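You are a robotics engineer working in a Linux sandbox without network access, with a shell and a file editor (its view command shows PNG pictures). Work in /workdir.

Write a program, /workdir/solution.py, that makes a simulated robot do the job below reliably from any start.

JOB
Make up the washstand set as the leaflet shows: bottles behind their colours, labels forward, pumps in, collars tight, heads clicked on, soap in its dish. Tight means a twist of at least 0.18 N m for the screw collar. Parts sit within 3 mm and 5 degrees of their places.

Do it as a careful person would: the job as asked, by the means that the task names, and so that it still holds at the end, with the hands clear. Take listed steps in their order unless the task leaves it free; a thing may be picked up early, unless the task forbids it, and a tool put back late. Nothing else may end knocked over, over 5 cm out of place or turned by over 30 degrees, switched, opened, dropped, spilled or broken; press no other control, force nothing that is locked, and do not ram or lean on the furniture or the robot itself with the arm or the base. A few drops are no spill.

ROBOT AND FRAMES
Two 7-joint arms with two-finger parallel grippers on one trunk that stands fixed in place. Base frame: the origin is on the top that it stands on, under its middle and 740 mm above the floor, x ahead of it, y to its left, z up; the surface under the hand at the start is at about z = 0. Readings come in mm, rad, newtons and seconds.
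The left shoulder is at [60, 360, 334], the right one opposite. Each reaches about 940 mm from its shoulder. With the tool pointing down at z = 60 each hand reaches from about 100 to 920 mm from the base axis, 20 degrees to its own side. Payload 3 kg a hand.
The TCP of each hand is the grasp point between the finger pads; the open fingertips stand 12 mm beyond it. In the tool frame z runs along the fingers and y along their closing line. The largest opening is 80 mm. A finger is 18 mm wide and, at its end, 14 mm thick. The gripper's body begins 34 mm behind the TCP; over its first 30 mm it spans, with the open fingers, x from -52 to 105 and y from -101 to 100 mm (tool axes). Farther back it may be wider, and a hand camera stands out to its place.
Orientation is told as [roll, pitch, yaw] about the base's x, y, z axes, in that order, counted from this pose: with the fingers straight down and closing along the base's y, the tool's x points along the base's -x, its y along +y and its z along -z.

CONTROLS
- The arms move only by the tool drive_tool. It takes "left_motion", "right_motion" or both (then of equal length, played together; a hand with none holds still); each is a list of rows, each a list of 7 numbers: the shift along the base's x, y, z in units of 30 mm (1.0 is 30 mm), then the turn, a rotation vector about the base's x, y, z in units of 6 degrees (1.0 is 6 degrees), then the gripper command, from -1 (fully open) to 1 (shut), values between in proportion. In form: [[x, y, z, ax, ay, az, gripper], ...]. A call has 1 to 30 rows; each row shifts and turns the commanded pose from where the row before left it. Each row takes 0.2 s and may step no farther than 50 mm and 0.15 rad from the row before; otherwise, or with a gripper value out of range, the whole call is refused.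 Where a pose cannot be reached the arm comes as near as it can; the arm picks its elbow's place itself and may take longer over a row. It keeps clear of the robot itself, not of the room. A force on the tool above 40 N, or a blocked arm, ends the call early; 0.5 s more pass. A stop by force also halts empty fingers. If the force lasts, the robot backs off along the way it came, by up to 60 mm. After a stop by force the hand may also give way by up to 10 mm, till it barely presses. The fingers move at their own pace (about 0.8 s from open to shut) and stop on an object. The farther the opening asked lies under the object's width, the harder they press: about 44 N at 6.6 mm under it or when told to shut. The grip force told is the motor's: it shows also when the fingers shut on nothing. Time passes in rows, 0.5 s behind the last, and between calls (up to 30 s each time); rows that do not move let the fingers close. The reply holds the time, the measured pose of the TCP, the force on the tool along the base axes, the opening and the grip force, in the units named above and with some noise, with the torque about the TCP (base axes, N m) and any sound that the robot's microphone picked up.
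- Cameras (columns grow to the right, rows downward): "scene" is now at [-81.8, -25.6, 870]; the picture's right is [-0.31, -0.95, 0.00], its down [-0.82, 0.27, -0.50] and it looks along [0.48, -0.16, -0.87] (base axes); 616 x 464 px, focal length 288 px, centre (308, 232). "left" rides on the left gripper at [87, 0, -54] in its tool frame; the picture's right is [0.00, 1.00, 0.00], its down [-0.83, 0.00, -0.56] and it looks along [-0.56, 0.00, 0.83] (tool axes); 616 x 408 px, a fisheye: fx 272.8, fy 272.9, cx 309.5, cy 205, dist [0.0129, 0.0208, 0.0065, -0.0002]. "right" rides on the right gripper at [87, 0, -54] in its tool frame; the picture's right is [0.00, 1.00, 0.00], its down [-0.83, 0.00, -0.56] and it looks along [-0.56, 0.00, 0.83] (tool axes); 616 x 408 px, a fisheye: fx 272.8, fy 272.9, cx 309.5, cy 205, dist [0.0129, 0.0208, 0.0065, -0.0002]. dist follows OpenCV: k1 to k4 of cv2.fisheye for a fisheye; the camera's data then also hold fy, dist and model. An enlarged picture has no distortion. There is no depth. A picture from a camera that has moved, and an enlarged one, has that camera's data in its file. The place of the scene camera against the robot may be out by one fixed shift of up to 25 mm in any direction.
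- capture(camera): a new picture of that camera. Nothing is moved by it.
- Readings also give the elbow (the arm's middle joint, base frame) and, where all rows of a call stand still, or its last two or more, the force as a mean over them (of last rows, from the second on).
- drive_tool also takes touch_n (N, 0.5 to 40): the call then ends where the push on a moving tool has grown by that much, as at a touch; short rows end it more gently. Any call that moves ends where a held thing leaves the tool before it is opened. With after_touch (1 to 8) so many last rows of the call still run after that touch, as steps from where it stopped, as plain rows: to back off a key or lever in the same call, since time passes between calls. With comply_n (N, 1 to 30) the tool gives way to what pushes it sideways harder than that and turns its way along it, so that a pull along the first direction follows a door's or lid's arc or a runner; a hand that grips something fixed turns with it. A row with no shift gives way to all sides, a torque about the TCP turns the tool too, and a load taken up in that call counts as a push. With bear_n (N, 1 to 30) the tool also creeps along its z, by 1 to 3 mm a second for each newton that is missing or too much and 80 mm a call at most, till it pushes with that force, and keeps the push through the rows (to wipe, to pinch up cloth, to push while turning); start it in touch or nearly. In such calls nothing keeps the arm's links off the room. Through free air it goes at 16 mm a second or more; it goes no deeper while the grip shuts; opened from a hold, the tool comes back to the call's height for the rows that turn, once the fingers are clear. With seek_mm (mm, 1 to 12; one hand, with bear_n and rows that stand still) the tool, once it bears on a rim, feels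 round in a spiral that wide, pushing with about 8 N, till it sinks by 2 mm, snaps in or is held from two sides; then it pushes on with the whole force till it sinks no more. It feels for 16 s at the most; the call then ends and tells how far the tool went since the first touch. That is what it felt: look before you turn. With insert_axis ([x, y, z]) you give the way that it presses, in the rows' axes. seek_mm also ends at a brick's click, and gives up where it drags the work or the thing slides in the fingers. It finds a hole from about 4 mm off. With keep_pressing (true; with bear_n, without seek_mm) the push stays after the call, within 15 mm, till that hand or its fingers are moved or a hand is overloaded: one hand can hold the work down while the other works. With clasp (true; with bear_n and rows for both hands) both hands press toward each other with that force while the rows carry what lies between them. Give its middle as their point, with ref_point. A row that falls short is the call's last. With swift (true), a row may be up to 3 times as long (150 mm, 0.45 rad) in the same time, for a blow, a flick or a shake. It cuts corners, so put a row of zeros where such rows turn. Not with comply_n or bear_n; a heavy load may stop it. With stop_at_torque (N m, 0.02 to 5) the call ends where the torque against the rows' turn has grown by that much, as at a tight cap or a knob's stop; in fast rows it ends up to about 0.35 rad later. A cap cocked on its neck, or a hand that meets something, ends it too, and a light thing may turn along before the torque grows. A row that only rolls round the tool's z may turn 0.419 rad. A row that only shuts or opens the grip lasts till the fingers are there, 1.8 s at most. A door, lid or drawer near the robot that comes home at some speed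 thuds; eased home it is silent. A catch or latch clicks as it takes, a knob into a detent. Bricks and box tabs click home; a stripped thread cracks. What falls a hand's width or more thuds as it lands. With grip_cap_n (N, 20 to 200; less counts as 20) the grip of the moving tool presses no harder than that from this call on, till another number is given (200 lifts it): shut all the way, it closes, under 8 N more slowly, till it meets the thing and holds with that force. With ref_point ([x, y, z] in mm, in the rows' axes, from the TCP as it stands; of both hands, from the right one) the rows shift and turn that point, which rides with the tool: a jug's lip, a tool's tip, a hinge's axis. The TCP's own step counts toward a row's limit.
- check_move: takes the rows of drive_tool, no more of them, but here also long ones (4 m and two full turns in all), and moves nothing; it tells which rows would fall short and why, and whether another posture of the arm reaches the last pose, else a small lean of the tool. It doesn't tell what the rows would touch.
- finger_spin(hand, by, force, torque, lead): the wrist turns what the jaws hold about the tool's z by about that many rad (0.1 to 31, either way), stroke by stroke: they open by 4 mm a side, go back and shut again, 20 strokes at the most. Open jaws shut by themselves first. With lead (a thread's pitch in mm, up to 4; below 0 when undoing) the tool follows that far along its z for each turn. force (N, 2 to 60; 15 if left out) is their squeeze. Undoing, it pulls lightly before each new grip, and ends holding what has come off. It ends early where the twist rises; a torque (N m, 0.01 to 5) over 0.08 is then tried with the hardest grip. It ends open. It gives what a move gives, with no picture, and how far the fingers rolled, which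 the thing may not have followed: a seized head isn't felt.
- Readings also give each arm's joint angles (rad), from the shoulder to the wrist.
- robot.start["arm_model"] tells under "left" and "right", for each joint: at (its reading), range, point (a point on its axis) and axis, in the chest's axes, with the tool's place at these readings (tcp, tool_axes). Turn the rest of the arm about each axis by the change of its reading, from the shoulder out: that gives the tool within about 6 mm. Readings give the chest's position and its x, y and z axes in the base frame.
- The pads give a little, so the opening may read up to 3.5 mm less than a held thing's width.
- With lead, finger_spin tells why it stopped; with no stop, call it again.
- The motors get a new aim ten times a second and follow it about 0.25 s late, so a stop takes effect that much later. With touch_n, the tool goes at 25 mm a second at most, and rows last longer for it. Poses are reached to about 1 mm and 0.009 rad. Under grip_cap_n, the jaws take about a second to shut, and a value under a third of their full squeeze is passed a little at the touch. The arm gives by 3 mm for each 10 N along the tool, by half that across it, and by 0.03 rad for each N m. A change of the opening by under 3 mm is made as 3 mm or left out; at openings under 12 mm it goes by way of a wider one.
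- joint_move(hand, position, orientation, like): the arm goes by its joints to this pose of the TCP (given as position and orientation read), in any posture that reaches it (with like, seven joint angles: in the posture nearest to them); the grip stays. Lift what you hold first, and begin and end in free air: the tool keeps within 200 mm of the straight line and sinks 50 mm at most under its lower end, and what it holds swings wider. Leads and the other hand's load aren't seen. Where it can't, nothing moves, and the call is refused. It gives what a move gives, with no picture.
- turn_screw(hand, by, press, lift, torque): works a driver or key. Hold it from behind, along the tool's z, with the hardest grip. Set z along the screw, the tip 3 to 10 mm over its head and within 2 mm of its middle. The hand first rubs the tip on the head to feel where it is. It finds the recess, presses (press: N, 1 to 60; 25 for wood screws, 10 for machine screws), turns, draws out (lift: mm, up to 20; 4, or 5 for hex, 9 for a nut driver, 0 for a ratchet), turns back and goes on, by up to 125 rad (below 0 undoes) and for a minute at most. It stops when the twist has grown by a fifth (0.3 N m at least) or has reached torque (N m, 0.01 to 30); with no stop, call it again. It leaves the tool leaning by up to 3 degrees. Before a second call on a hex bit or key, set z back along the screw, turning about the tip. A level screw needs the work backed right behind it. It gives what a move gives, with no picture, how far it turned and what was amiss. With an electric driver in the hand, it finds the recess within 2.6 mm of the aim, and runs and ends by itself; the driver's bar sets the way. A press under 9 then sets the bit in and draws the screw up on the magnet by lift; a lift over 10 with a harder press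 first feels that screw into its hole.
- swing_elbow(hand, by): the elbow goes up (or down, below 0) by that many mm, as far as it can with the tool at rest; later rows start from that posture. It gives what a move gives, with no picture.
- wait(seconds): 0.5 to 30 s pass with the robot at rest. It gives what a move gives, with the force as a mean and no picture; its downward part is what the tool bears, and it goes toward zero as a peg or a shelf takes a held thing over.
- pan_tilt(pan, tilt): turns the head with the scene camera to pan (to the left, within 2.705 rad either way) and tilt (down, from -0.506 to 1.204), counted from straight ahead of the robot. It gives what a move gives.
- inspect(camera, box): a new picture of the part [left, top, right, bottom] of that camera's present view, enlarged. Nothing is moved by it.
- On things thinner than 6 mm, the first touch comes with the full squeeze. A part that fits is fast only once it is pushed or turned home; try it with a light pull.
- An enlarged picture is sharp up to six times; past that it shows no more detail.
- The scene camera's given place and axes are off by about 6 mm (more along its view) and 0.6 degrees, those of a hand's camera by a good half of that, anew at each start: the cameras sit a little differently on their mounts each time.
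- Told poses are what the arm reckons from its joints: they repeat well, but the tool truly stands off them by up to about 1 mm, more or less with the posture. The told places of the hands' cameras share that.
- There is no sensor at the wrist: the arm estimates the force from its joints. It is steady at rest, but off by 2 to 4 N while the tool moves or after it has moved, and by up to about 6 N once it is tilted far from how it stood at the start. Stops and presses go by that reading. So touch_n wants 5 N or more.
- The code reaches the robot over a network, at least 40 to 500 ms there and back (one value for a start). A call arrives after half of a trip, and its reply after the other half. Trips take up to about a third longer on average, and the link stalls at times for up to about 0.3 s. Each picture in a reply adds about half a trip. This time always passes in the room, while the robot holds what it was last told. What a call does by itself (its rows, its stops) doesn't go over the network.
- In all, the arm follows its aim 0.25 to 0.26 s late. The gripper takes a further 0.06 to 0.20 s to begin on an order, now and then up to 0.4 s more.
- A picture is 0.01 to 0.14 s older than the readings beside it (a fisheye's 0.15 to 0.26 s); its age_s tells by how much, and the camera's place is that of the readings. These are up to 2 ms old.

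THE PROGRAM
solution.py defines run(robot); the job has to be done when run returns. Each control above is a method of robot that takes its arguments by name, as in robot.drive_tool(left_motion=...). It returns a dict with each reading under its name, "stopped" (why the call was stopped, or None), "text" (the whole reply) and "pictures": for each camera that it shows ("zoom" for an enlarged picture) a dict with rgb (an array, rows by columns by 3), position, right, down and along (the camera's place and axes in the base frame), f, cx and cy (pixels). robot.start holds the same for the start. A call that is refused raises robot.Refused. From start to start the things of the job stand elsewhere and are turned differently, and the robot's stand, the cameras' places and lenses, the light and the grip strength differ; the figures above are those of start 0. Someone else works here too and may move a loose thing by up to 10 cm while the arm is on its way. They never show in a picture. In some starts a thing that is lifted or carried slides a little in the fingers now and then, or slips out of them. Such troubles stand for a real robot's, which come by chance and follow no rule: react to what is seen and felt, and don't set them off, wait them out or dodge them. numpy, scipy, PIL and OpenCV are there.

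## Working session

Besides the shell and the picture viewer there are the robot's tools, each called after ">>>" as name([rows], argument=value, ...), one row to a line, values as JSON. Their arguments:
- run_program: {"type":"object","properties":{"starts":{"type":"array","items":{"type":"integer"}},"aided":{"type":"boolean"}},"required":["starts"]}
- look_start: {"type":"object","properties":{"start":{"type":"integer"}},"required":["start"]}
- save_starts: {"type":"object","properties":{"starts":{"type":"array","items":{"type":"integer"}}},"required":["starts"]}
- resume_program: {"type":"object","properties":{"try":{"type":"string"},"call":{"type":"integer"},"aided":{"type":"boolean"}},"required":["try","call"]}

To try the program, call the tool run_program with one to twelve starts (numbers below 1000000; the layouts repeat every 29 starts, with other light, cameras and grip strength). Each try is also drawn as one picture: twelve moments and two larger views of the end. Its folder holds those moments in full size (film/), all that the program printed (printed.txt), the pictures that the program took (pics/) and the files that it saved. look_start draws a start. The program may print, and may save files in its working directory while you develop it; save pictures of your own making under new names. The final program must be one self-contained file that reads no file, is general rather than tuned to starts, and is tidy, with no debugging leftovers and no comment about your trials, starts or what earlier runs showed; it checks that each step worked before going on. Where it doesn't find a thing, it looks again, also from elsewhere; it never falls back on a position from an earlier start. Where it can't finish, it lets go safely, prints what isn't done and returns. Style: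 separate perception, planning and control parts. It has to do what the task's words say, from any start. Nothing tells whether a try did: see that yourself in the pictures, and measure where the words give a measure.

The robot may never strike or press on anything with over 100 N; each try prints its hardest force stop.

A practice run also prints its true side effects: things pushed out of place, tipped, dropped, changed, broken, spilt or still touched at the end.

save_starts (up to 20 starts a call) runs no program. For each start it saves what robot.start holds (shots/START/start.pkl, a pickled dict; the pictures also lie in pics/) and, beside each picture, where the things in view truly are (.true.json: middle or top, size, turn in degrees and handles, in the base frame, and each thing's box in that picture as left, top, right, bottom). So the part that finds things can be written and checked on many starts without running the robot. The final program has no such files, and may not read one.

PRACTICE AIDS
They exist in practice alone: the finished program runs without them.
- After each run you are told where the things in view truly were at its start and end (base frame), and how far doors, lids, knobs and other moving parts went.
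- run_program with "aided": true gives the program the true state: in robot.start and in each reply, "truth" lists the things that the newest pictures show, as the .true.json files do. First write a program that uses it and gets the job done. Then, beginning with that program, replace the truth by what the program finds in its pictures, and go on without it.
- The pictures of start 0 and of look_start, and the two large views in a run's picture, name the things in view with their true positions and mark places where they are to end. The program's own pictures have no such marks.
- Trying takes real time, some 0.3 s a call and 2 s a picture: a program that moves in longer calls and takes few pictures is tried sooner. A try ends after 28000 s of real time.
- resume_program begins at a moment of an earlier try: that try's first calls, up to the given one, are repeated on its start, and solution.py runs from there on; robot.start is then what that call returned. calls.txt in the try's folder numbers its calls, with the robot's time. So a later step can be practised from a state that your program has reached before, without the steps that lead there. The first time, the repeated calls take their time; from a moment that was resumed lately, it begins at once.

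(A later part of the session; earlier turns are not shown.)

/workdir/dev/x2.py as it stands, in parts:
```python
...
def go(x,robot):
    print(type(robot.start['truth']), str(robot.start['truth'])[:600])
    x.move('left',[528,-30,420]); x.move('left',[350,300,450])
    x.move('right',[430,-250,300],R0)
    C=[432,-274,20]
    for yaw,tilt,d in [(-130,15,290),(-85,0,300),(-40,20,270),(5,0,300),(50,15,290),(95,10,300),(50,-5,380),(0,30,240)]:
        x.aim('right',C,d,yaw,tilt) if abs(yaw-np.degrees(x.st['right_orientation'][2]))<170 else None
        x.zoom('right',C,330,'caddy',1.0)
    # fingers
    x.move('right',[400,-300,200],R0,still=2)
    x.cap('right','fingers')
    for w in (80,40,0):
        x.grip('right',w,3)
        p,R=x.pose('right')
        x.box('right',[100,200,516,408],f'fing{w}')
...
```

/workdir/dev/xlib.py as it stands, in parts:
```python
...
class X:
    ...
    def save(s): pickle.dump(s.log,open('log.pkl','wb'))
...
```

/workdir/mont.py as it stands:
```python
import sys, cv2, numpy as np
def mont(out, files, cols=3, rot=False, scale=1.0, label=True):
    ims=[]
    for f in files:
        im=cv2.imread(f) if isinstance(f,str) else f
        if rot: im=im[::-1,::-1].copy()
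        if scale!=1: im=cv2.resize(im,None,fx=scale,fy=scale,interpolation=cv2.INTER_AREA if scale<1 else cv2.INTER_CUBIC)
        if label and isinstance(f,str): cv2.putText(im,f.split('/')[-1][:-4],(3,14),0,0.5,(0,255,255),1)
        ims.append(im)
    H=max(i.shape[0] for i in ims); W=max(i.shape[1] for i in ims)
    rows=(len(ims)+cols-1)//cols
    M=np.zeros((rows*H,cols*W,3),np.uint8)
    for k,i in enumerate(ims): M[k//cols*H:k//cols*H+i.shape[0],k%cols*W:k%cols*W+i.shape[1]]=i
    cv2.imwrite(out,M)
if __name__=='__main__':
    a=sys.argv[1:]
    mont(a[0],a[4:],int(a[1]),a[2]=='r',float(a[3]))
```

```bash
cd /workdir; ls runs/004_start0 runs/004_start0/pics | tr '\n' ' '; grep -v "hand would\|^\[" runs/004_start0/printed.txt | cut -c1-260; grep "^\[" runs/004_start0/printed.txt | sed 's/ hand would fall short//g; s/(1 is at the shoulder)//; s/reaches the last pose//g' | cut -c1-210 | head -50
```

```text
runs/004_start0: calls.txt film film.png log.pkl pics printed.txt solution.py  runs/004_start0/pics: 000_left.json 000_left.png 000_right.json 000_right.png 000_scene.json 000_scene.png 006_zoom.json 006_zoom.png 009_zoom.json 009_zoom.png 011_zoom.json 011_zoom.png 014_zoom.json 014_zoom.png 016_zoom.json 016_zoom.png 019_zoom.json 019_zoom.png 021_zoom.json 021_zoom.png 024_zoom.json 024_zoom.png 026_right.json 026_right.png 028_zoom.json 028_zoom.png 029_zoom.json 029_zoom.png 030_zoom.json 030_zoom.png 033_zoom.json 033_zoom.png 035_zoom.json 035_zoom.png 036_zoom.json 036_zoom.png 045_zoom.json 045_zoom.png 048_zoom.json 048_zoom.png 052_zoom.json 052_zoom.png 056_zoom.json 056_zoom.png 065_right.json 065_right.png 067_right.json 067_right.png 068_zoom.json 068_zoom.png <class 'list'> [{'name': 'cement caddy', 'centre': [432.0, -274.0, 18.0], 'size': [244.0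, 146.0, 36.0], 'yaw': 50.0, 'tilt': 0, 'foot_top_z': [0.0, 36.0]}, {'name': 'yellow pump bottle', 'centre': [255.0, 68.0, 57.0], 'size': [52.0, 52.0, 113.0], 'yaw': 28.0, 
 left [528.1, -30.2, 420.4] [0. 0. 0.] F [0.4, 0.7, -1.0] T [-0.27, 0.12, -0.12] w 80.0 0.1 t 1.2 None []
 left [350.5, 299.2, 450.3] [0.  0.1 0. ] F [0.7, -2.0, -0.3] T [0.13, 0.1, 0.09] w 80.0 0.0 t 4.7 None []
 right [429.4, -250.6, 300.0] [-0.2  0.1  0. ] F [1.5, 1.1, -0.8] T [-0.22, 0.16, 0.07] w 80.0 0.0 t 6.8 None []
 right [448.9, -253.9, 220.1] [   0.2   14.9 -130.1] F [0.9, -0.3, 0.4] T [-0.01, 0.1, 0.06] w 80.0 0.1 t 11.3 None []
caddy [144, 39, 474, 369] 1.44 times; it has an f, cx and cy of its own
 right [424.8, -191.8, 214.5] [  0.    0.2 -85. ] F [0.4, -0.7, -0.5] T [0.17, 0.02, 0.08] w 80.0 0.1 t 13.9 None []
caddy [144, 40, 474, 370] 1.44 times; it has an f, cx and cy of its own
 right [429.0, -272.2, 201.3] [  0.1  20.  -40. ] F [0.4, 0.8, -0.3] T [-0.15, 0.09, 0.03] w 80.0 0.0 t 16.7 None []
caddy [144, 39, 474, 369] 1.44 times; it has an f, cx and cy of its own
 right [349.9, -280.8, 213.1] [-0.1 -0.3  4.9] F [1.4, 0.2, -0.9] T [-0.21, 0.08, 0.09] w 80.0 0.2 t 19.5 None []
caddy [144, 39, 474, 369] 1.44 times; it has an f, cx and cy of its own
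 right [415.3, -294.1, 219.8] [ 0.  15.2 50. ] F [-1.8, -1.0, 0.2] T [-0.06, -0.23, 0.01] w 80.0 0.1 t 22.1 None []
caddy [144, 40, 474, 370] 1.44 times; it has an f, cx and cy of its own
 right [436.1, -320.8, 225.0] [-0.1 10.  95. ] F [-0.6, -0.8, -1.3] T [-0.05, -0.18, 0.01] w 80.0 0.1 t 24.6 None []
caddy [144, 39, 474, 369] 1.44 times; it has an f, cx and cy of its own
 right [335.5, -389.0, 268.7] [ 0.2 -5.  49.9] F [-0.2, 0.0, -1.1] T [0.11, -0.05, 0.06] w 80.0 0.1 t 27.3 None []
caddy [144, 40, 474, 370] 1.44 times; it has an f, cx and cy of its own
 right [461.8, -273.6, 168.7] [-0.1 29.8 -0.1] F [-1.2, -1.1, 0.1] T [0.15, -0.36, -0.2] w 80.0 0.0 t 30.3 None []
caddy [144, 39, 474, 369] 1.44 times; it has an f, cx and cy of its own
 right [400.3, -300.3, 200.4] [-0.1 -0.1  0.2] F [1.4, -0.9, -1.1] T [0.18, 0.2, 0.0] w 80.0 0.1 t 32.5 None []
grip right [400.4, -300.2, 200.3] [-0.1  0.   0.2] F [1.4, -0.8, -1.0] T [0.17, 0.2, -0.01] w 80.0 0.0 t 34.0 None []
fing80 [100, 200, 516, 408] 0.97 times; it has an f, cx and cy of its own
fingA80 [364, 253, 514, 403] 2.45 times; it has an f, cx and cy of its own
fingB80 [104, 253, 254, 403] 2.44 times; it has an f, cx and cy of its own
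grip right [400.4, -300.2, 200.3] [-0.1  0.   0.2] F [1.4, -0.9, -1.0] T [0.18, 0.2, -0.01] w 40.0 0.0 t 36.6 None []
fing40 [100, 200, 516, 408] 0.97 times; it has an f, cx and cy of its own
grip right [400.4, -300.2, 200.3] [-0.1  0.   0.2] F [1.4, -0.9, -1.1] T [0.18, 0.2, -0.01] w 0.0 34.3 t 38.6 None []
fing0 [100, 200, 516, 408] 0.97 times; it has an f, cx and cy of its own
fingC0 [224, 252, 394, 408] 2.88 times; it has an f, cx and cy of its own
grip right [400.4, -300.2, 200.3] [-0.1  0.   0.2] F [1.4, -0.9, -1.1] T [0.18, 0.19, 0.0] w 80.0 0.1 t 40.9 None []
 right [329.2, -169.9, 329.8] [-0.1  0.   0.2] F [-0.7, -0.4, -0.7] T [-0.02, -0.18, -0.15] w 80.0 0.1 t 43.0 None []
 left [299.9, 300.0, 449.5] [ 0.  -0.1  0. ] F [1.0, 0.8, 0.2] T [-0.14, 0.24, -0.05] w 80.0 0.0 t 44.1 None []
 left [300.2, 151.4, 380.7] [ -0.6 -55.6 -89.1] F [0.8, -1.2, 1.4] T [-0.04, 0.27, 0.02] w 80.0 0.0 t 47.7 stopped in row 15 (left hand): the arm was blocked (forearm on something outside); the commanded pose is now the measured one ['the left forearm leant on
 right [329.3, -170.1, 329.7] [-0.1 -0.1 -0.3] F [-0.2, 0.0, -0.3] T [0.05, -0.08, 0.01] w 80.0 0.0 t 48.6 None ['the left forearm leant on something, up to 12 N', 'stops so far: 1']
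 right [330.6, -169.8, 330.6] [-0.1 -0.1  0.2] F [-0.3, 0.2, -0.7] T [-0.18, 0.06, 0.11] w 80.0 0.0 t 49.9 None ['stops so far: 1']
hand0 [197, 128, 457, 388] 1.86 times; it has an f, cx and cy of its own
 right [330.3, -169.7, 330.1] [ 0.2  0.4 22.8] F [0.4, -0.8, -0.5] T [0.15, 0.03, 0.05] w 80.0 0.1 t 51.5 None ['stops so far: 1']
 right [330.2, -170.2, 330.3] [-0.2  0.  44.7] F [0.2, 0.4, -0.3] T [-0.01, 0.09, 0.08] w 80.0 0.0 t 53.2 None ['stops so far: 1']
hand45 [197, 128, 457, 388] 1.86 times; it has an f, cx and cy of its own
 right [329.6, -169.9, 330.1] [ 0.2 -0.2 45. ] F [0.8, -0.2, -0.4] T [-0.07, 0.08, 0.04] w 80.0 0.1 t 54.4 None ['stops so far: 1']
 right [330.3, -170.1, 329.8] [ 0.2  0.1 90.2] F [-0.4, 0.2, -0.4] T [0.0, 0.02, 0.14] w 80.0 0.0 t 56.7 None ['stops so far: 1']
hand90 [197, 128, 457, 388] 1.86 times; it has an f, cx and cy of its own
 right [330.2, -170.0, 329.8] [ -0.3   0.  -45.1] F [1.2, -1.6, -0.2] T [0.05, 0.04, 0.16] w 80.0 0.0 t 61.0 None ['stops so far: 1']
 right [330.1, -170.1, 329.2] [  0.1  -0.1 -89.7] F [1.0, -0.8, 0.2] T [0.07, 0.1, 0.17] w 80.0 0.2 t 63.4 None ['stops so far: 1']
hand-90 [197, 128, 457, 388] 1.86 times; it has an f, cx and cy of its own
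 left [350.7, 299.9, 449.9] [ 0.1 -0.1  0.3] F [-0.5, -0.3, -0.8] T [-0.22, -0.24, -0.26] w 80.0 0.0 t 67.0 None ['stops so far: 1']
 right [300.4, -200.0, 301.1] [0.4 0.1 0. ] F [0.9, 0.5, -0.2] T [-0.15, 0.02, 0.13] w 80.0 0.0 t 70.0 None ['stops so far: 1']
 right [229.4, -170.3, 260.3] [ -0.4   0.3 -90.6] F [-0.1, 0.0, -1.5] T [-0.04, -0.02, -0.05] w 80.0 0.1 t 73.1 None ['stops so far: 1']
 right [230.1, -128.9, 260.0] [ 0.  -0.1  0.6] F [0.5, -1.2, -0.4] T [0.06, 0.03, 0.01] w 80.0 0.0 t 76.2 None ['stops so far: 1']
 right [229.8, -130.4, 260.0] [ 0.2 -0.2 89.8] F [-0.7, 0.2, 0.4] T [-0.1, -0.11, 0.02] w 80.0 0.1 t 79.8 None ['stops so far: 1']
 right [229.6, -130.1, 259.7] [ -0.2 -30.2 140. ] F [-0.7, 1.0, -1.3] T [-0.11, -0.2, 0.18] w 80.0 0.0 t 82.7 None ['stops so far: 1']
mast [192, 61, 492, 361] 1.57 times; it has an f, cx and cy of its own
 right [299.4, -199.7, 299.0] [ 0.   0.4 -0.2] F [0.5, -0.6, -0.5] T [-0.05, 0.14, -0.07] w 80.0 0.1 t 87.6 None ['stops so far: 1']
[48, -100, 85] right -90 right: row 1, 2 (row 1: joint 2, 7 at its end ; short by 18.0 mm and 0.105 rad; no clear posture  from here; it does with the tool turned by [0.0, 0.262, 0.0] rad about the base axes) [
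[48, -100, 85] right 0 every row is in reach ['every row is in reach']
[48, -100, 85] right 90 every row is in reach ['every row is in reach']
[48, -100, 85] left -90 left: row 2 (row 2: the arm would meet the robot's body; short by 141.0 mm and 0.0 rad; no clear posture  from here; it does with the tool turned by [0.0, 0.262, 0.0] rad about the base 
[48, -100, 85] left 0 left: row 2 (row 2: the arm would meet the robot's body; short by 135.0 mm and 0.0 rad; no clear posture  from here; it does with the tool turned by [-0.262, 0.0, 0.0] rad about the base a
[48, -100, 85] left 90 left: row 1, 2 (row 1: the arm would meet the robot's body; short by 111.0 mm and 0.314 rad; another posture of the arm ) ['left']
[100, -160, 85] right -90 right: row 1, 2 (row 1: joint 2, 4 at its end ; short by 26.0 mm and 0.192 rad; another posture of the arm ) ['right']
[100, -160, 85] right 0 right: row 1, 2 (row 1: joint 2, 4 at its end ; short by 21.0 mm and 0.0 rad; no clear posture  from here; it does with the tool turned by [-0.262, 0.0, 0.0] rad about the base axes) ['r
[100, -160, 85] right 90 right: row 1, 2 (row 1: joint 2, 4 at its end ; short by 13.0 mm and 0.087 rad; no clear posture  from here; it does with the tool turned by [-0.192, -0.192, 0.0] rad about the base axe
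[100, -160, 85] left -90 left: row 1, 2 (row 1: the arm would meet the other arm; short by 132.0 mm and 0.367 rad; another posture of the arm ) ['left']
[100, -160, 85] left 0 left: row 1, 2 (row 1: the arm would meet the other arm; short by 133.0 mm and 0.0 rad; no clear posture  from here; it does with the tool turned by [-0.262, 0.0, 0.0] rad about the base 
[100, -160, 85] left 90 left: row 1, 2 (row 1: the arm would meet the other arm; short by 133.0 mm and 0.384 rad; no clear posture  from here; it does with the tool turned by [-0.192, -0.192, 0.0] rad about the
[17, -166, 14] right -90 right: row 1, 2 (row 1: the arm would meet the robot's body; short by 148.0 mm and 0.803 rad; another posture of the arm ) ['right']
[17, -166, 14] right 0 right: row 1, 2 (row 1: joint 2, 4 at its end ; short by 120.0 mm and 0.0 rad; no clear posture  from here; it does with the tool turned by [-0.192, 0.192, 0.0] rad about the base axes) [
[17, -166, 14] right 90 right: row 1, 2 (row 1: the arm would meet the robot's body; short by 129.0 mm and 0.716 rad; no clear posture  from here; it does with the tool turned by [-0.192, -0.192, 0.0] rad about
[17, -166, 14] left -90 left: row 1, 2 (row 1: the arm would meet the other arm; short by 88.0 mm and 0.227 rad; another posture of the arm ) ['left']
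[17, -166, 14] left 0 left: row 1, 2 (row 1: the arm would meet the robot's body; short by 102.0 mm and 0.0 rad; no clear posture  from here; it does with the tool turned by [-0.192, 0.192, 0.0] rad about the b
[17, -166, 14] left 90 left: row 1, 2 (row 1: the arm would meet the robot's body; short by 162.0 mm and 0.419 rad; no clear posture  from here; it does with the tool turned by [-0.262, 0.0, 0.0] rad about the 
[75, 140, 85] right -90 right: row 1, 2 (row 1: the arm would meet the robot's body; short by 94.0 mm and 0.349 rad; another posture of the arm ) ['right']
[75, 140, 85] right 0 every row is in reach ['every row is in reach']
[75, 140, 85] right 90 every row is in reach ['every row is in reach']
[75, 140, 85] left -90 left: row 2 (row 2: joint 2, 4 at its end ; short by 161.0 mm and 0.0 rad; another posture of the arm ) ['left']
[75, 140, 85] left 0 left: row 2 (row 2: joint 2, 4 at its end ; short by 161.0 mm and 0.0 rad; another posture of the arm ) ['left']
[75, 140, 85] left 90 left: row 1, 2 (row 1: joint 2, 4, 7 at its end ; short by 16.0 mm and 0.07 rad; another posture of the arm ) ['left']
[104, 84, 85] right -90 right: row 1, 2 (row 1: the arm would meet the robot's body; short by 63.0 mm and 0.279 rad; another posture of the arm ) ['right']
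[104, 84, 85] right 0 every row is in reach ['every row is in reach']
[104, 84, 85] right 90 every row is in reach ['every row is in reach']
[104, 84, 85] left -90 every row is in reach ['every row is in reach']
[104, 84, 85] left 0 every row is in reach ['every row is in reach']
[104, 84, 85] left 90 left: row 2 (row 2: the arm would meet the robot's body; short by 44.0 mm and 0.017 rad; another posture of the arm ) ['left']
[79, -70, 85] right -90 right: row 1, 2 (row 1: joint 7 at its end ; short by 6.0 mm and 0.035 rad; another posture of the arm ) ['right']
[79, -70, 85] right 0 every row is in reach ['every row is in reach']
[79, -70, 85] right 90 every row is in reach ['every row is in reach']
[79, -70, 85] left -90 left: row 2 (row 2: the arm would meet the robot's body; short by 77.0 mm and 0.0 rad; another posture of the arm ) ['left']
[79, -70, 85] left 0 left: row 2 (row 2: the arm would meet the robot's body; short by 77.0 mm and 0.0 rad; another posture of the arm ) ['left']
[79, -70, 85] left 90 left: row 1, 2 (row 1: the arm would meet the robot's body; short by 78.0 mm and 0.244 rad; another posture of the arm ) ['left']
[140, 29, 85] right -90 right: row 1, 2 (row 1: the arm would meet the robot's body; short by 31.0 mm and 0.175 rad; another posture of the arm ) ['right']
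[140, 29, 85] right 0 every row is in reach ['every row is in reach']
[140, 29, 85] right 90 every row is in reach ['every row is in reach']
[140, 29, 85] left -90 every row is in reach ['every row is in reach']
[140, 29, 85] left 0 every row is in reach ['every row is in reach']
[140, 29, 85] left 90 left: row 2 (row 2: the arm would meet the robot's body; short by 150.0 mm and 0.0 rad; another posture of the arm ) ['left']
[452, 60, 85] right -90 every row is in reach ['every row is in reach']
[452, 60, 85] right 0 every row is in reach ['every row is in reach']
[452, 60, 85] right 90 every row is in reach ['every row is in reach']
[452, 60, 85] left -90 every row is in reach ['every row is in reach']
[452, 60, 85] left 0 every row is in reach ['every row is in reach']
[452, 60, 85] left 90 every row is in reach ['every row is in reach']
[173, -395, 14] right -90 right: row 1, 2 (row 1: joint 2, 4 at its end ; short by 123.0 mm and 0.803 rad; no clear posture  from here) ['right']
[173, -395, 14] right 0 right: row 1, 2 (row 1: the arm would meet the robot's body; short by 140.0 mm and 0.0 rad; no clear posture  from here) ['right']
```

```bash
cd /workdir; P=runs/004_start0/pics; python3 mont.py tmp/a.png 3 r 1 $P/045_zoom.png $P/048_zoom.png $P/052_zoom.png $P/056_zoom.png $P/068_zoom.png $P/065_right.png;  python3 mont.py tmp/b.png 3 r 1 $P/028_zoom.png $P/029_zoom.png $P/030_zoom.png $P/033_zoom.png $P/036_zoom.png $P/026_right.png
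```

```text
(no output)
```

View /workdir/tmp/a.png

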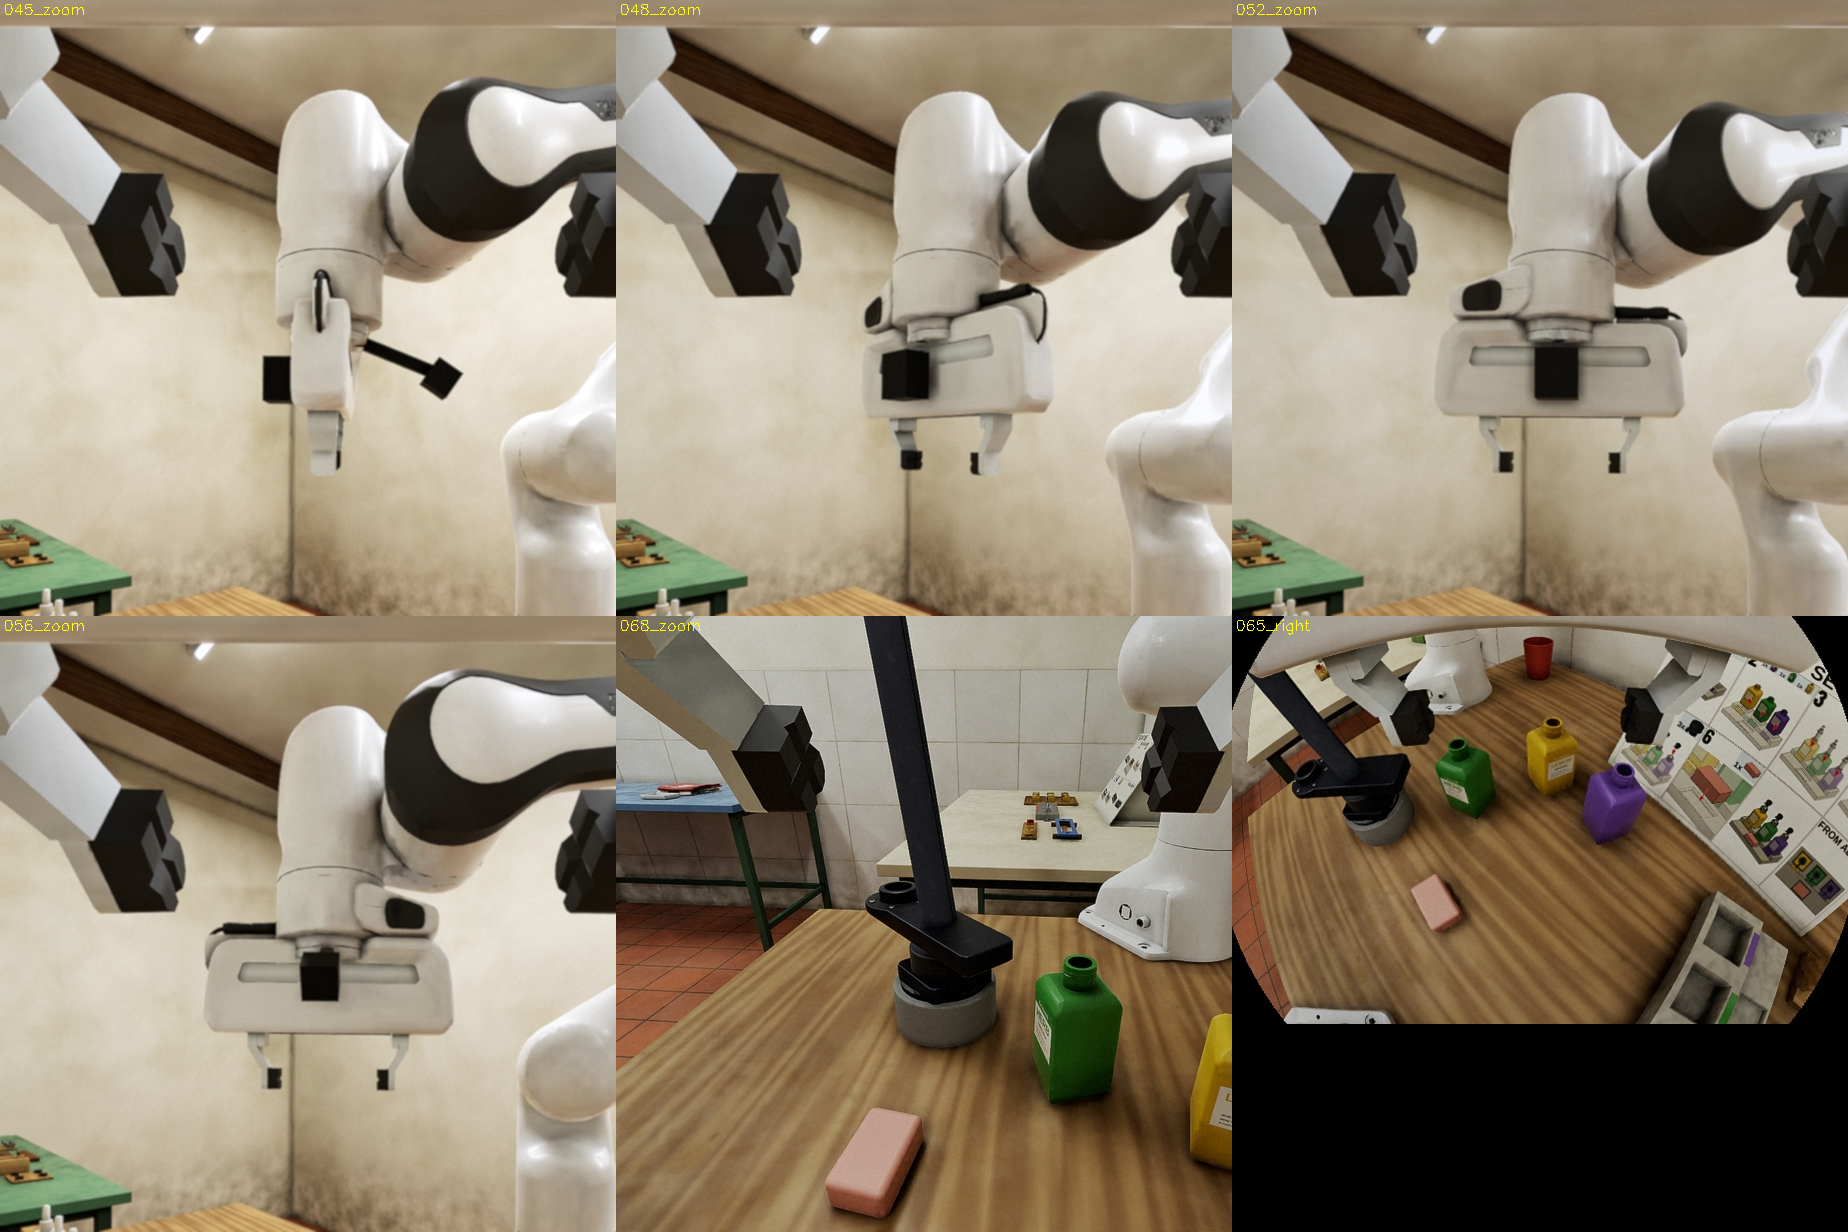

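View /workdir/tmp/b.png

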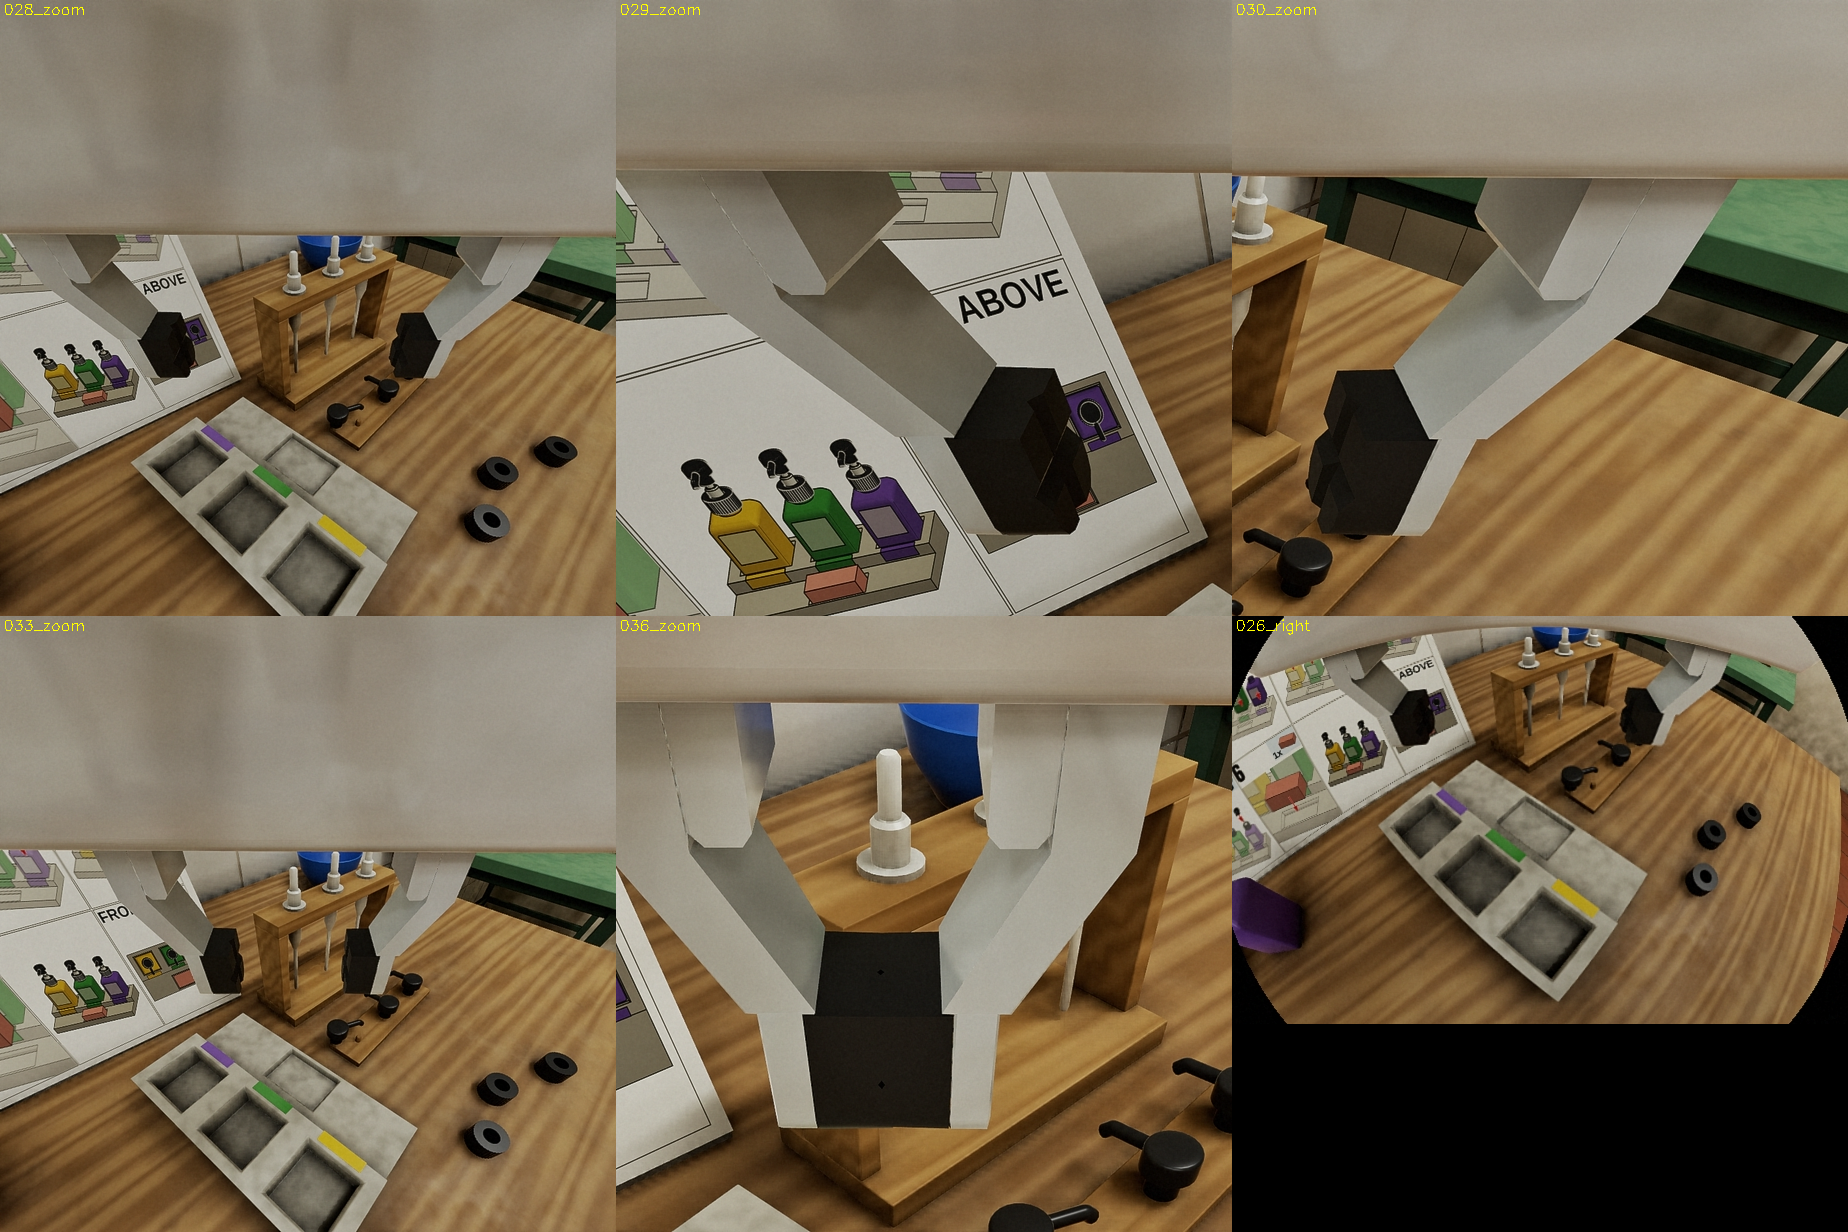

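```bash
cd /workdir; cat > dev/kin0.py <<'EOF'
import numpy as np
from scipy.spatial.transform import Rotation as Rot
R0=np.diag([-1.,1,-1])
LIM=np.array([[-2.86234, 2.86234], [-1.72788, 1.72788], [-2.86234, 2.86234], [0.10472, 3.03687], [-2.86234, 2.86234], [-0.57596, 3.12414], [-3.64774, 2.07694]])
def rz(a):
    a=np.asarray(a,float); c,s=np.cos(a),np.sin(a); o=np.zeros_like(a)
    return np.stack([np.stack([c,-s,o],-1),np.stack([s,c,o],-1),np.stack([o,o,o+1],-1)],-2)
def ry(a):
    a=np.asarray(a,float); c,s=np.cos(a),np.sin(a); o=np.zeros_like(a)
    return np.stack([np.stack([c,o,s],-1),np.stack([o,o+1,o],-1),np.stack([-s,o,c],-1)],-2)
def fk(q,S=np.array([60,-360,334.]),sg=1):
    R=rz(sg*q[0])@ry(q[1])@rz(sg*q[2]); E=S+R@[82.5,0,316]
    R=R@ry(q[3]); W=E+R@[-82.5,0,384]
    R=R@rz(sg*q[4])@ry(q[5]); P=W+R@[-88,0,207]
    return P,R@rz(sg*q[6]),E,W
def ik(P,R,q7,S=np.array([60,-360,334.])):
    out=[]
    R6=R@rz(-q7); W=P-R6@[-88,0,207]; d=W-S; L=np.linalg.norm(d)
    a,b=np.hypot(82.5,316),np.hypot(82.5,384)
    c=(L*L-a*a-b*b)/(2*a*b)
    if abs(c)>1: return out
    q4=np.arccos(c)+np.arctan2(82.5,316)+np.arctan2(82.5,384)
    d4=ry(-q4)@[82.5,0,316]+[-82.5,0,384]
    d6=R6.T@d
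    m=np.hypot(d6[0],d6[2])
    if abs(d4[2])>m: return out
    for s in (1,-1):
        q6=-np.arctan2(d6[0],d6[2])+s*np.arccos(d4[2]/m)
        q6=(q6+1)%(2*np.pi)-1
        d5=ry(q6)@d6
        q5=np.arctan2(d4[1],d4[0])-np.arctan2(d5[1],d5[0]); q5=(q5+np.pi)%(2*np.pi)-np.pi
        R3=R6@ry(-q6)@rz(-q5)@ry(-q4)
        for t in (1,-1):
            q2=t*np.arccos(R3[2,2]); q1=np.arctan2(t*R3[1,2],t*R3[0,2]); q3=np.arctan2(t*R3[2,1],-t*R3[2,0])
            out.append(np.array([q1,q2,q3,q4,q5,q6,q7]))
    return out
if __name__=='__main__':
    import pickle
    for s in (0,12,15):
        d=pickle.load(open(f'shots/{s}/start.pkl','rb'))
        print(d['arm_model']['right']['point'][0], d['arm_model']['left']['point'][0], d['chest position'],d['arm_model']['right']['tcp'],d['right_position'])
        print(fk(d['right_joint angles'])[0], d['right_position'], fk(d['left_joint angles'],np.array([60,360,334.]),-1)[0], d['left_position'])
    np.set_printoptions(precision=2,suppress=True,linewidth=200)
    for r in (190,210,230,260):
      for z in (85,125,200,300):
        P=np.array([60+r,-360,z]); res=[]
        for q7 in np.radians(np.arange(0,181,2)):
            for q in ik(P,R0,q7):
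                m=np.minimum(q-LIM[:,0],LIM[:,1]-q)[:6].min()
                if m>0.0: res.append((m,q))
        res.sort(key=lambda a:-a[0])
        a=sorted({int(round(np.degrees(q[6]))) for m,q in res})
        print(r,z,'psi',[v for v in a if v-2 not in a or v+2 not in a], res[0] if res else None)
EOF
python3 dev/kin0.py
```

```text
[60.0, -360.0, 0.0] [60.0, 360.0, 0.0] [0.1, -0.1, 334.0] [448.8, -495.2, -36.5] [448.9, -494.9, 297.2]
[ 448.91556327 -495.11876795  297.42955905] [448.9, -494.9, 297.2] [528.092568   -29.71795271 320.71568427] [528.4, -29.7, 321.3]
[60.0, -360.0, 0.0] [60.0, 360.0, 0.0] [-0.2, -0.0, 334.1] [370.7, -553.7, 40.3] [370.8, -553.6, 374.4]
[ 370.64457776 -553.8924122   374.28376177] [370.8, -553.6, 374.4] [558.46384884 -39.97316021 356.3066716 ] [558.4, -40.3, 356.3]
[60.0, -360.0, 0.0] [60.0, 360.0, 0.0] [-0.1, 0.0, 334.0] [68.0, -779.9, -8.8] [68.0, -780.0, 325.2]
[  67.81352431 -780.22991107  325.47671546] [68.0, -780.0, 325.2] [475.76417134 -93.67248187 372.55144982] [475.8, -93.9, 373.6]
190 85 psi [90, 158] (np.float64(0.1751178791552288), array([ 1.02,  0.12, -1.2 ,  2.86, -2.68, -0.26,  2.51]))
190 125 psi [112, 158] (np.float64(0.15550954124250715), array([ 1.95,  0.21, -2.12,  2.87, -2.7 , -0.42,  2.55]))
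190 200 psi [] None
190 300 psi [32, 46] (np.float64(0.03192606639588291), array([-2.29,  1.67,  2.46,  3.  , -0.69,  1.77,  0.77]))
210 85 psi [92, 158] (np.float64(0.23123573933888775), array([ 0.88,  0.16, -1.05,  2.81, -2.63, -0.29,  2.48]))
210 125 psi [116, 158] (np.float64(0.14357683847096325), array([ 1.73,  0.19, -1.89,  2.8 , -2.71, -0.43,  2.58]))
210 200 psi [] None
210 300 psi [10, 50] (np.float64(0.07443946010731706), array([-2.22,  1.62,  2.4 ,  2.96, -0.76,  1.75,  0.8 ]))
230 85 psi [98, 158] (np.float64(0.2535069820405156), array([ 0.8 ,  0.2 , -0.97,  2.75, -2.58, -0.32,  2.44]))
230 125 psi [120, 158] (np.float64(0.12919893079219547), array([ 1.48,  0.18, -1.62,  2.74, -2.72, -0.45,  2.62]))
230 200 psi [] None
230 300 psi [0, 54] (np.float64(0.12085599283166282), array([-2.14,  1.59,  2.34,  2.92, -0.82,  1.74,  0.84]))
260 85 psi [46, 52, 106, 160] (np.float64(0.2155954070776951), array([ 0.62,  0.25, -0.76,  2.64, -2.65, -0.36,  2.55]))
260 125 psi [50, 126, 160] (np.float64(0.10188943344512835), array([ 1.12,  0.19, -1.25,  2.64, -2.73, -0.47,  2.65]))
260 200 psi [40, 52] (np.float64(0.042426365983837755), array([-2.13,  1.59,  1.9 ,  2.99, -1.24,  1.63,  0.87]))
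260 300 psi [0, 56] (np.float64(0.1864787293694148), array([-2.08,  1.5 ,  2.27,  2.85, -0.87,  1.68,  0.84]))
```

View /workdir/tmp/m2.png

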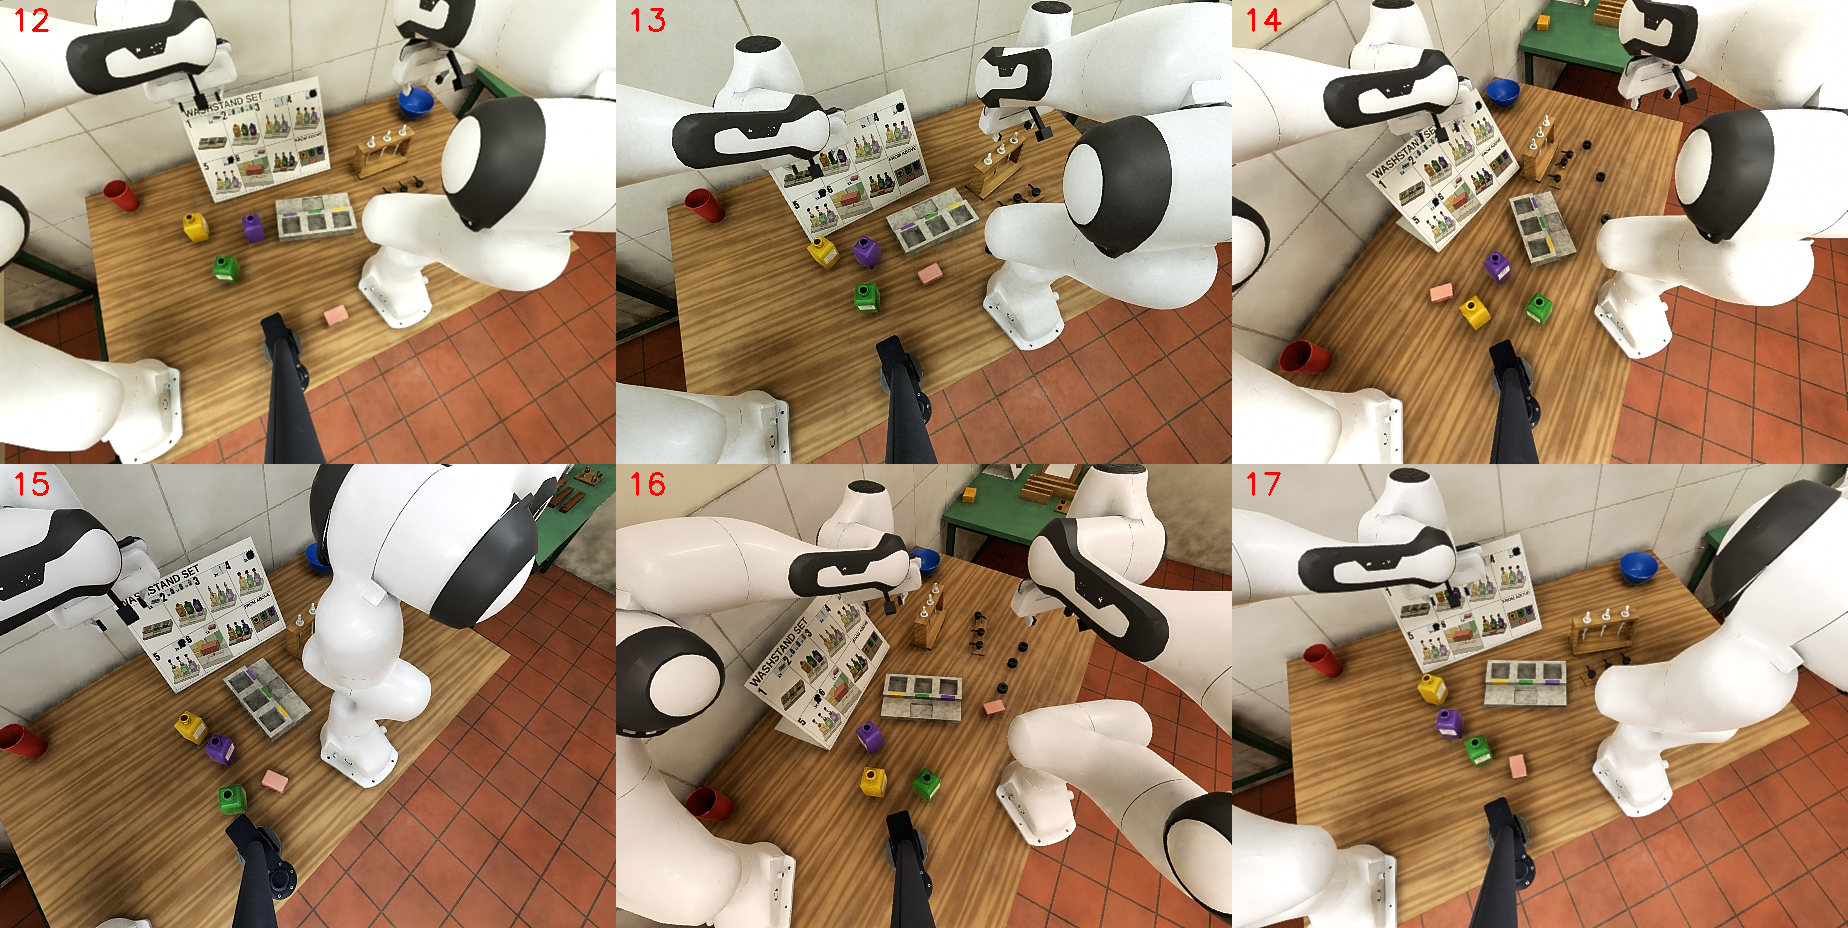

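```bash
cd /workdir; cat > dev/ba.py <<'EOF'
import pickle, numpy as np, cv2, sys
from scipy.spatial.transform import Rotation as Rot
from scipy.optimize import least_squares
R0=np.diag([-1.,1,-1])
def Rof(o): return Rot.from_euler('xyz',o).as_matrix()@R0
def camRt(p,e=np.zeros(6)):
    R=np.stack([p['right'],p['down'],p['along']],1); U,_,Vt=np.linalg.svd(R); R=U@Vt
    return R@Rot.from_rotvec(e[3:]).as_matrix(), p['position']+R@e[:3]
def proj(p,P,e):
    R,t=camRt(p,e); d=(np.atleast_2d(P)-t)@R
    return np.stack([p['cx']-.5+p['f']*d[:,0]/d[:,2],p['cy']-.5+p['f']*d[:,1]/d[:,2]],1)
def rays(p,uv,e):
    R,t=camRt(p,e); uv=np.atleast_2d(uv); d=np.stack([(uv[:,0]+.5-p['cx'])/p['f'],(uv[:,1]+.5-p['cy'])/p['f'],np.ones(len(uv))],1)@R.T
    return t,d/np.linalg.norm(d,axis=1)[:,None]
def ortho(p,e,o,ex,ey,xr,yr,s):
    X,Y=np.meshgrid(np.arange(xr[0],xr[1],1/s),np.arange(yr[1],yr[0],-1/s))
    P=np.array(o)+X.reshape(-1,1)*np.array(ex)+Y.reshape(-1,1)*np.array(ey)
    uv=proj(p,P,e).astype(np.float32).reshape(*X.shape,2)
    return cv2.remap(p['rgb'],uv[...,0],uv[...,1],cv2.INTER_CUBIC)
def grid(im,xr,yr,s,step=10):
    im=im.copy(); ov=im.copy()
    for x in range(int(np.ceil(xr[0]/step))*step,int(xr[1])+1,step):
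        u=int(round((x-xr[0])*s)); cv2.line(ov,(u,0),(u,im.shape[0]),(0,255,255),1); cv2.putText(im,str(x),(u+1,10),0,.35,(255,0,0),1); cv2.putText(ov,str(x),(u+1,10),0,.35,(255,0,0),1)
    for y in range(int(np.ceil(yr[0]/step))*step,int(yr[1])+1,step):
        v=int(round((yr[1]-y)*s)); cv2.line(ov,(0,v),(im.shape[1],v),(0,255,255),1); cv2.putText(im,str(y),(0,v-1),0,.35,(255,0,0),1); cv2.putText(ov,str(y),(0,v-1),0,.35,(255,0,0),1)
    return cv2.addWeighted(im,.7,ov,.3,0)
def calibrate(pics):
    sift=cv2.SIFT_create(contrastThreshold=0.015); F=[]
    for p in pics:
        k,d=sift.detectAndCompute(cv2.cvtColor(p['rgb'],cv2.COLOR_RGB2GRAY),None); F.append((np.array([a.pt for a in k])-0.25,d))
    M=[]
    for i in range(len(pics)):
        for j in range(i):
            m=[a for a,b in cv2.BFMatcher().knnMatch(F[i][1],F[j][1],k=2) if a.distance<.72*b.distance]
            if len(m)<5: continue
            M.append((i,j,F[i][0][[a.queryIdx for a in m]],F[j][0][[a.trainIdx for a in m]]))
    def gaps(e,m):
        i,j,a,b=m; t1,d1=rays(pics[i],a,e); t2,d2=rays(pics[j],b,e); n=np.cross(d1,d2); nn=np.linalg.norm(n,axis=1)
        s=np.einsum('ij,ij->i',np.cross(t2-t1,d2),n)/nn**2
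        return n@(t2-t1)/nn,s
    e=np.zeros(6)
    for thr in (10,3,1.5):
        M2=[]
        for m in M:
            g,s=gaps(e,m); ok=(abs(g)<thr)&(s>170)&(s<800); M2.append((m[0],m[1],m[2][ok],m[3][ok]))
        M2=[m for m in M2 if len(m[2])]
        r=least_squares(lambda e:np.concatenate([gaps(e,m)[0] for m in M2]),e,loss='soft_l1',f_scale=.4,x_scale=[1,1,1,.003,.003,.003]); e=r.x
        print(len(r.fun),np.median(abs(r.fun)),e[:3].round(2),np.degrees(e[3:]).round(3))
    return e
if __name__=='__main__':
    L=pickle.load(open('runs/004_start0/log.pkl','rb'))
    for l in L:
        if l['cam']=='right':
            R=Rof(l['st']['right_orientation']); Rc,t=camRt(l['pic'])
            print(l['tag'],l['st']['right_joint angles'],(R.T@(t-l['st']['right_position'])).round(2),(R.T@Rc[:,2]).round(4),(R.T@Rc[:,0]).round(4))
    pics=[l['pic'] for l in L if l['tag'] in('caddy','fing80')]
    e=calibrate(pics); np.save('dev/e0.npy',e)
    a=np.radians(50); ex=[np.cos(a),np.sin(a),0]; ey=[-np.sin(a),np.cos(a),0]
    out=[]
    for z in (36,18):
        im=np.mean([ortho(p,e,[432,-274,z],ex,ey,(-135,135),(-85,85),3.4) for p in pics[:8]],0).astype(np.uint8)
        out.append(grid(im,(-135,135),(-85,85),3.4))
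    for z in (10,6):
        im=np.mean([ortho(p,e,[432,-274,z],ex,ey,(-135,135),(-85,85),3.4) for p in pics[:8]],0).astype(np.uint8)
        out.append(grid(im,(-135,135),(-85,85),3.4))
    cv2.imwrite('tmp/a.png',np.vstack([np.hstack(out[:2]),np.hstack(out[2:])])[:,:,::-1])
EOF
python3 dev/ba.py
```

```text
caddy [-0.365, -0.396, 0.672, 2.777, 0.742, 0.579, 1.957] [ 87.19  -0.21 -53.79] [-0.5623  0.0013  0.827 ] [ 1.4e-03  1.0e+00 -7.0e-04]
caddy [-0.314, -0.339, 0.778, 2.676, 0.356, 0.744, 1.653] [ 87.02   0.31 -53.65] [-5.629e-01 -2.000e-04  8.266e-01] [-1.2e-03  1.0e+00 -6.0e-04]
caddy [-0.272, -0.176, 0.412, 2.595, 0.391, 0.99, 0.56] [ 86.93   0.82 -53.92] [-0.5631  0.0009  0.8264] [ 8.e-04  1.e+00 -5.e-04]
caddy [-0.072, -0.649, 0.417, 2.978, 0.346, 0.794, -0.063] [ 86.4    0.54 -53.73] [-5.629e-01  3.000e-04  8.265e-01] [7.e-04 1.e+00 1.e-04]
caddy [-0.124, -0.293, 0.377, 2.655, -0.063, 0.974, -0.604] [ 86.11   0.24 -53.93] [-5.632e-01 -6.000e-04  8.264e-01] [-2.e-04  1.e+00  6.e-04]
caddy [-0.037, -0.347, 0.202, 2.74, -0.154, 0.757, -1.389] [ 86.22  -0.43 -53.91] [-5.631e-01 -5.000e-04  8.264e-01] [-7.e-04  1.e+00  1.e-04]
caddy [-0.183, -0.881, 0.044, 2.993, 0.131, 0.991, -1.096] [ 85.96  -0.18 -53.77] [-0.5623  0.0009  0.8269] [2.1e-03 1.0e+00 3.0e-04]
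caddy [-0.267, 0.161, 0.445, 2.306, 0.026, 1.204, 0.176] [ 86.36   0.5  -54.03] [-5.626e-01  7.000e-04  8.268e-01] [ 8.e-04  1.e+00 -3.e-04]
fingers [-0.222, -0.429, 0.45, 2.861, 0.284, 0.691, -0.033] [ 86.19   0.74 -53.97] [-0.5617  0.0009  0.8274] [ 5.e-04  1.e+00 -7.e-04]
fing80 [-0.222, -0.429, 0.45, 2.859, 0.284, 0.693, -0.033] [ 86.3    0.64 -53.9 ] [-0.563   0.001   0.8264] [ 6.e-04  1.e+00 -8.e-04]
fingA80 [-0.222, -0.429, 0.45, 2.859, 0.284, 0.693, -0.033] [ 86.3    0.64 -53.9 ] [-0.563   0.001   0.8264] [ 6.e-04  1.e+00 -8.e-04]
fingB80 [-0.222, -0.429, 0.45, 2.859, 0.284, 0.693, -0.033] [ 86.3    0.64 -53.9 ] [-0.563   0.001   0.8264] [ 6.e-04  1.e+00 -8.e-04]
fing40 [-0.222, -0.429, 0.45, 2.859, 0.284, 0.693, -0.033] [ 86.3    0.64 -53.9 ] [-0.563   0.001   0.8264] [ 6.e-04  1.e+00 -8.e-04]
fing0 [-0.222, -0.429, 0.45, 2.859, 0.284, 0.693, -0.033] [ 86.3    0.64 -53.9 ] [-0.563   0.001   0.8264] [ 6.e-04  1.e+00 -8.e-04]
fingC0 [-0.222, -0.429, 0.45, 2.859, 0.284, 0.693, -0.033] [ 86.3    0.64 -53.9 ] [-0.563   0.001   0.8264] [ 6.e-04  1.e+00 -8.e-04]
mast [0.581, -0.838, 0.391, 2.948, 0.346, 1.019, -0.904] [ 86.38  -0.31 -54.05] [-5.626e-01 -5.000e-04  8.267e-01] [4.e-04 1.e+00 9.e-04]
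mast [0.824, -0.716, -0.183, 2.937, 0.461, 1.059, -2.009] [ 86.43  -0.68 -53.65] [-0.5616  0.0011  0.8274] [ 1.5e-03  1.0e+00 -3.0e-04]
mast [0.824, -0.716, -0.183, 2.937, 0.461, 1.059, -2.009] [ 86.43  -0.68 -53.65] [-0.5615  0.0009  0.8275] [ 1.4e-03  1.0e+00 -1.0e-04]
1740 0.5260390336827874 [-4.42 -0.51 -0.13] [-0.001 -0.371 -0.022]
1848 0.4979117083363477 [-4.65 -0.24 -0.6 ] [ 0.042 -0.376 -0.018]
1641 0.41483187447236897 [-4.65 -0.29 -1.  ] [ 0.025 -0.378 -0.002]
```

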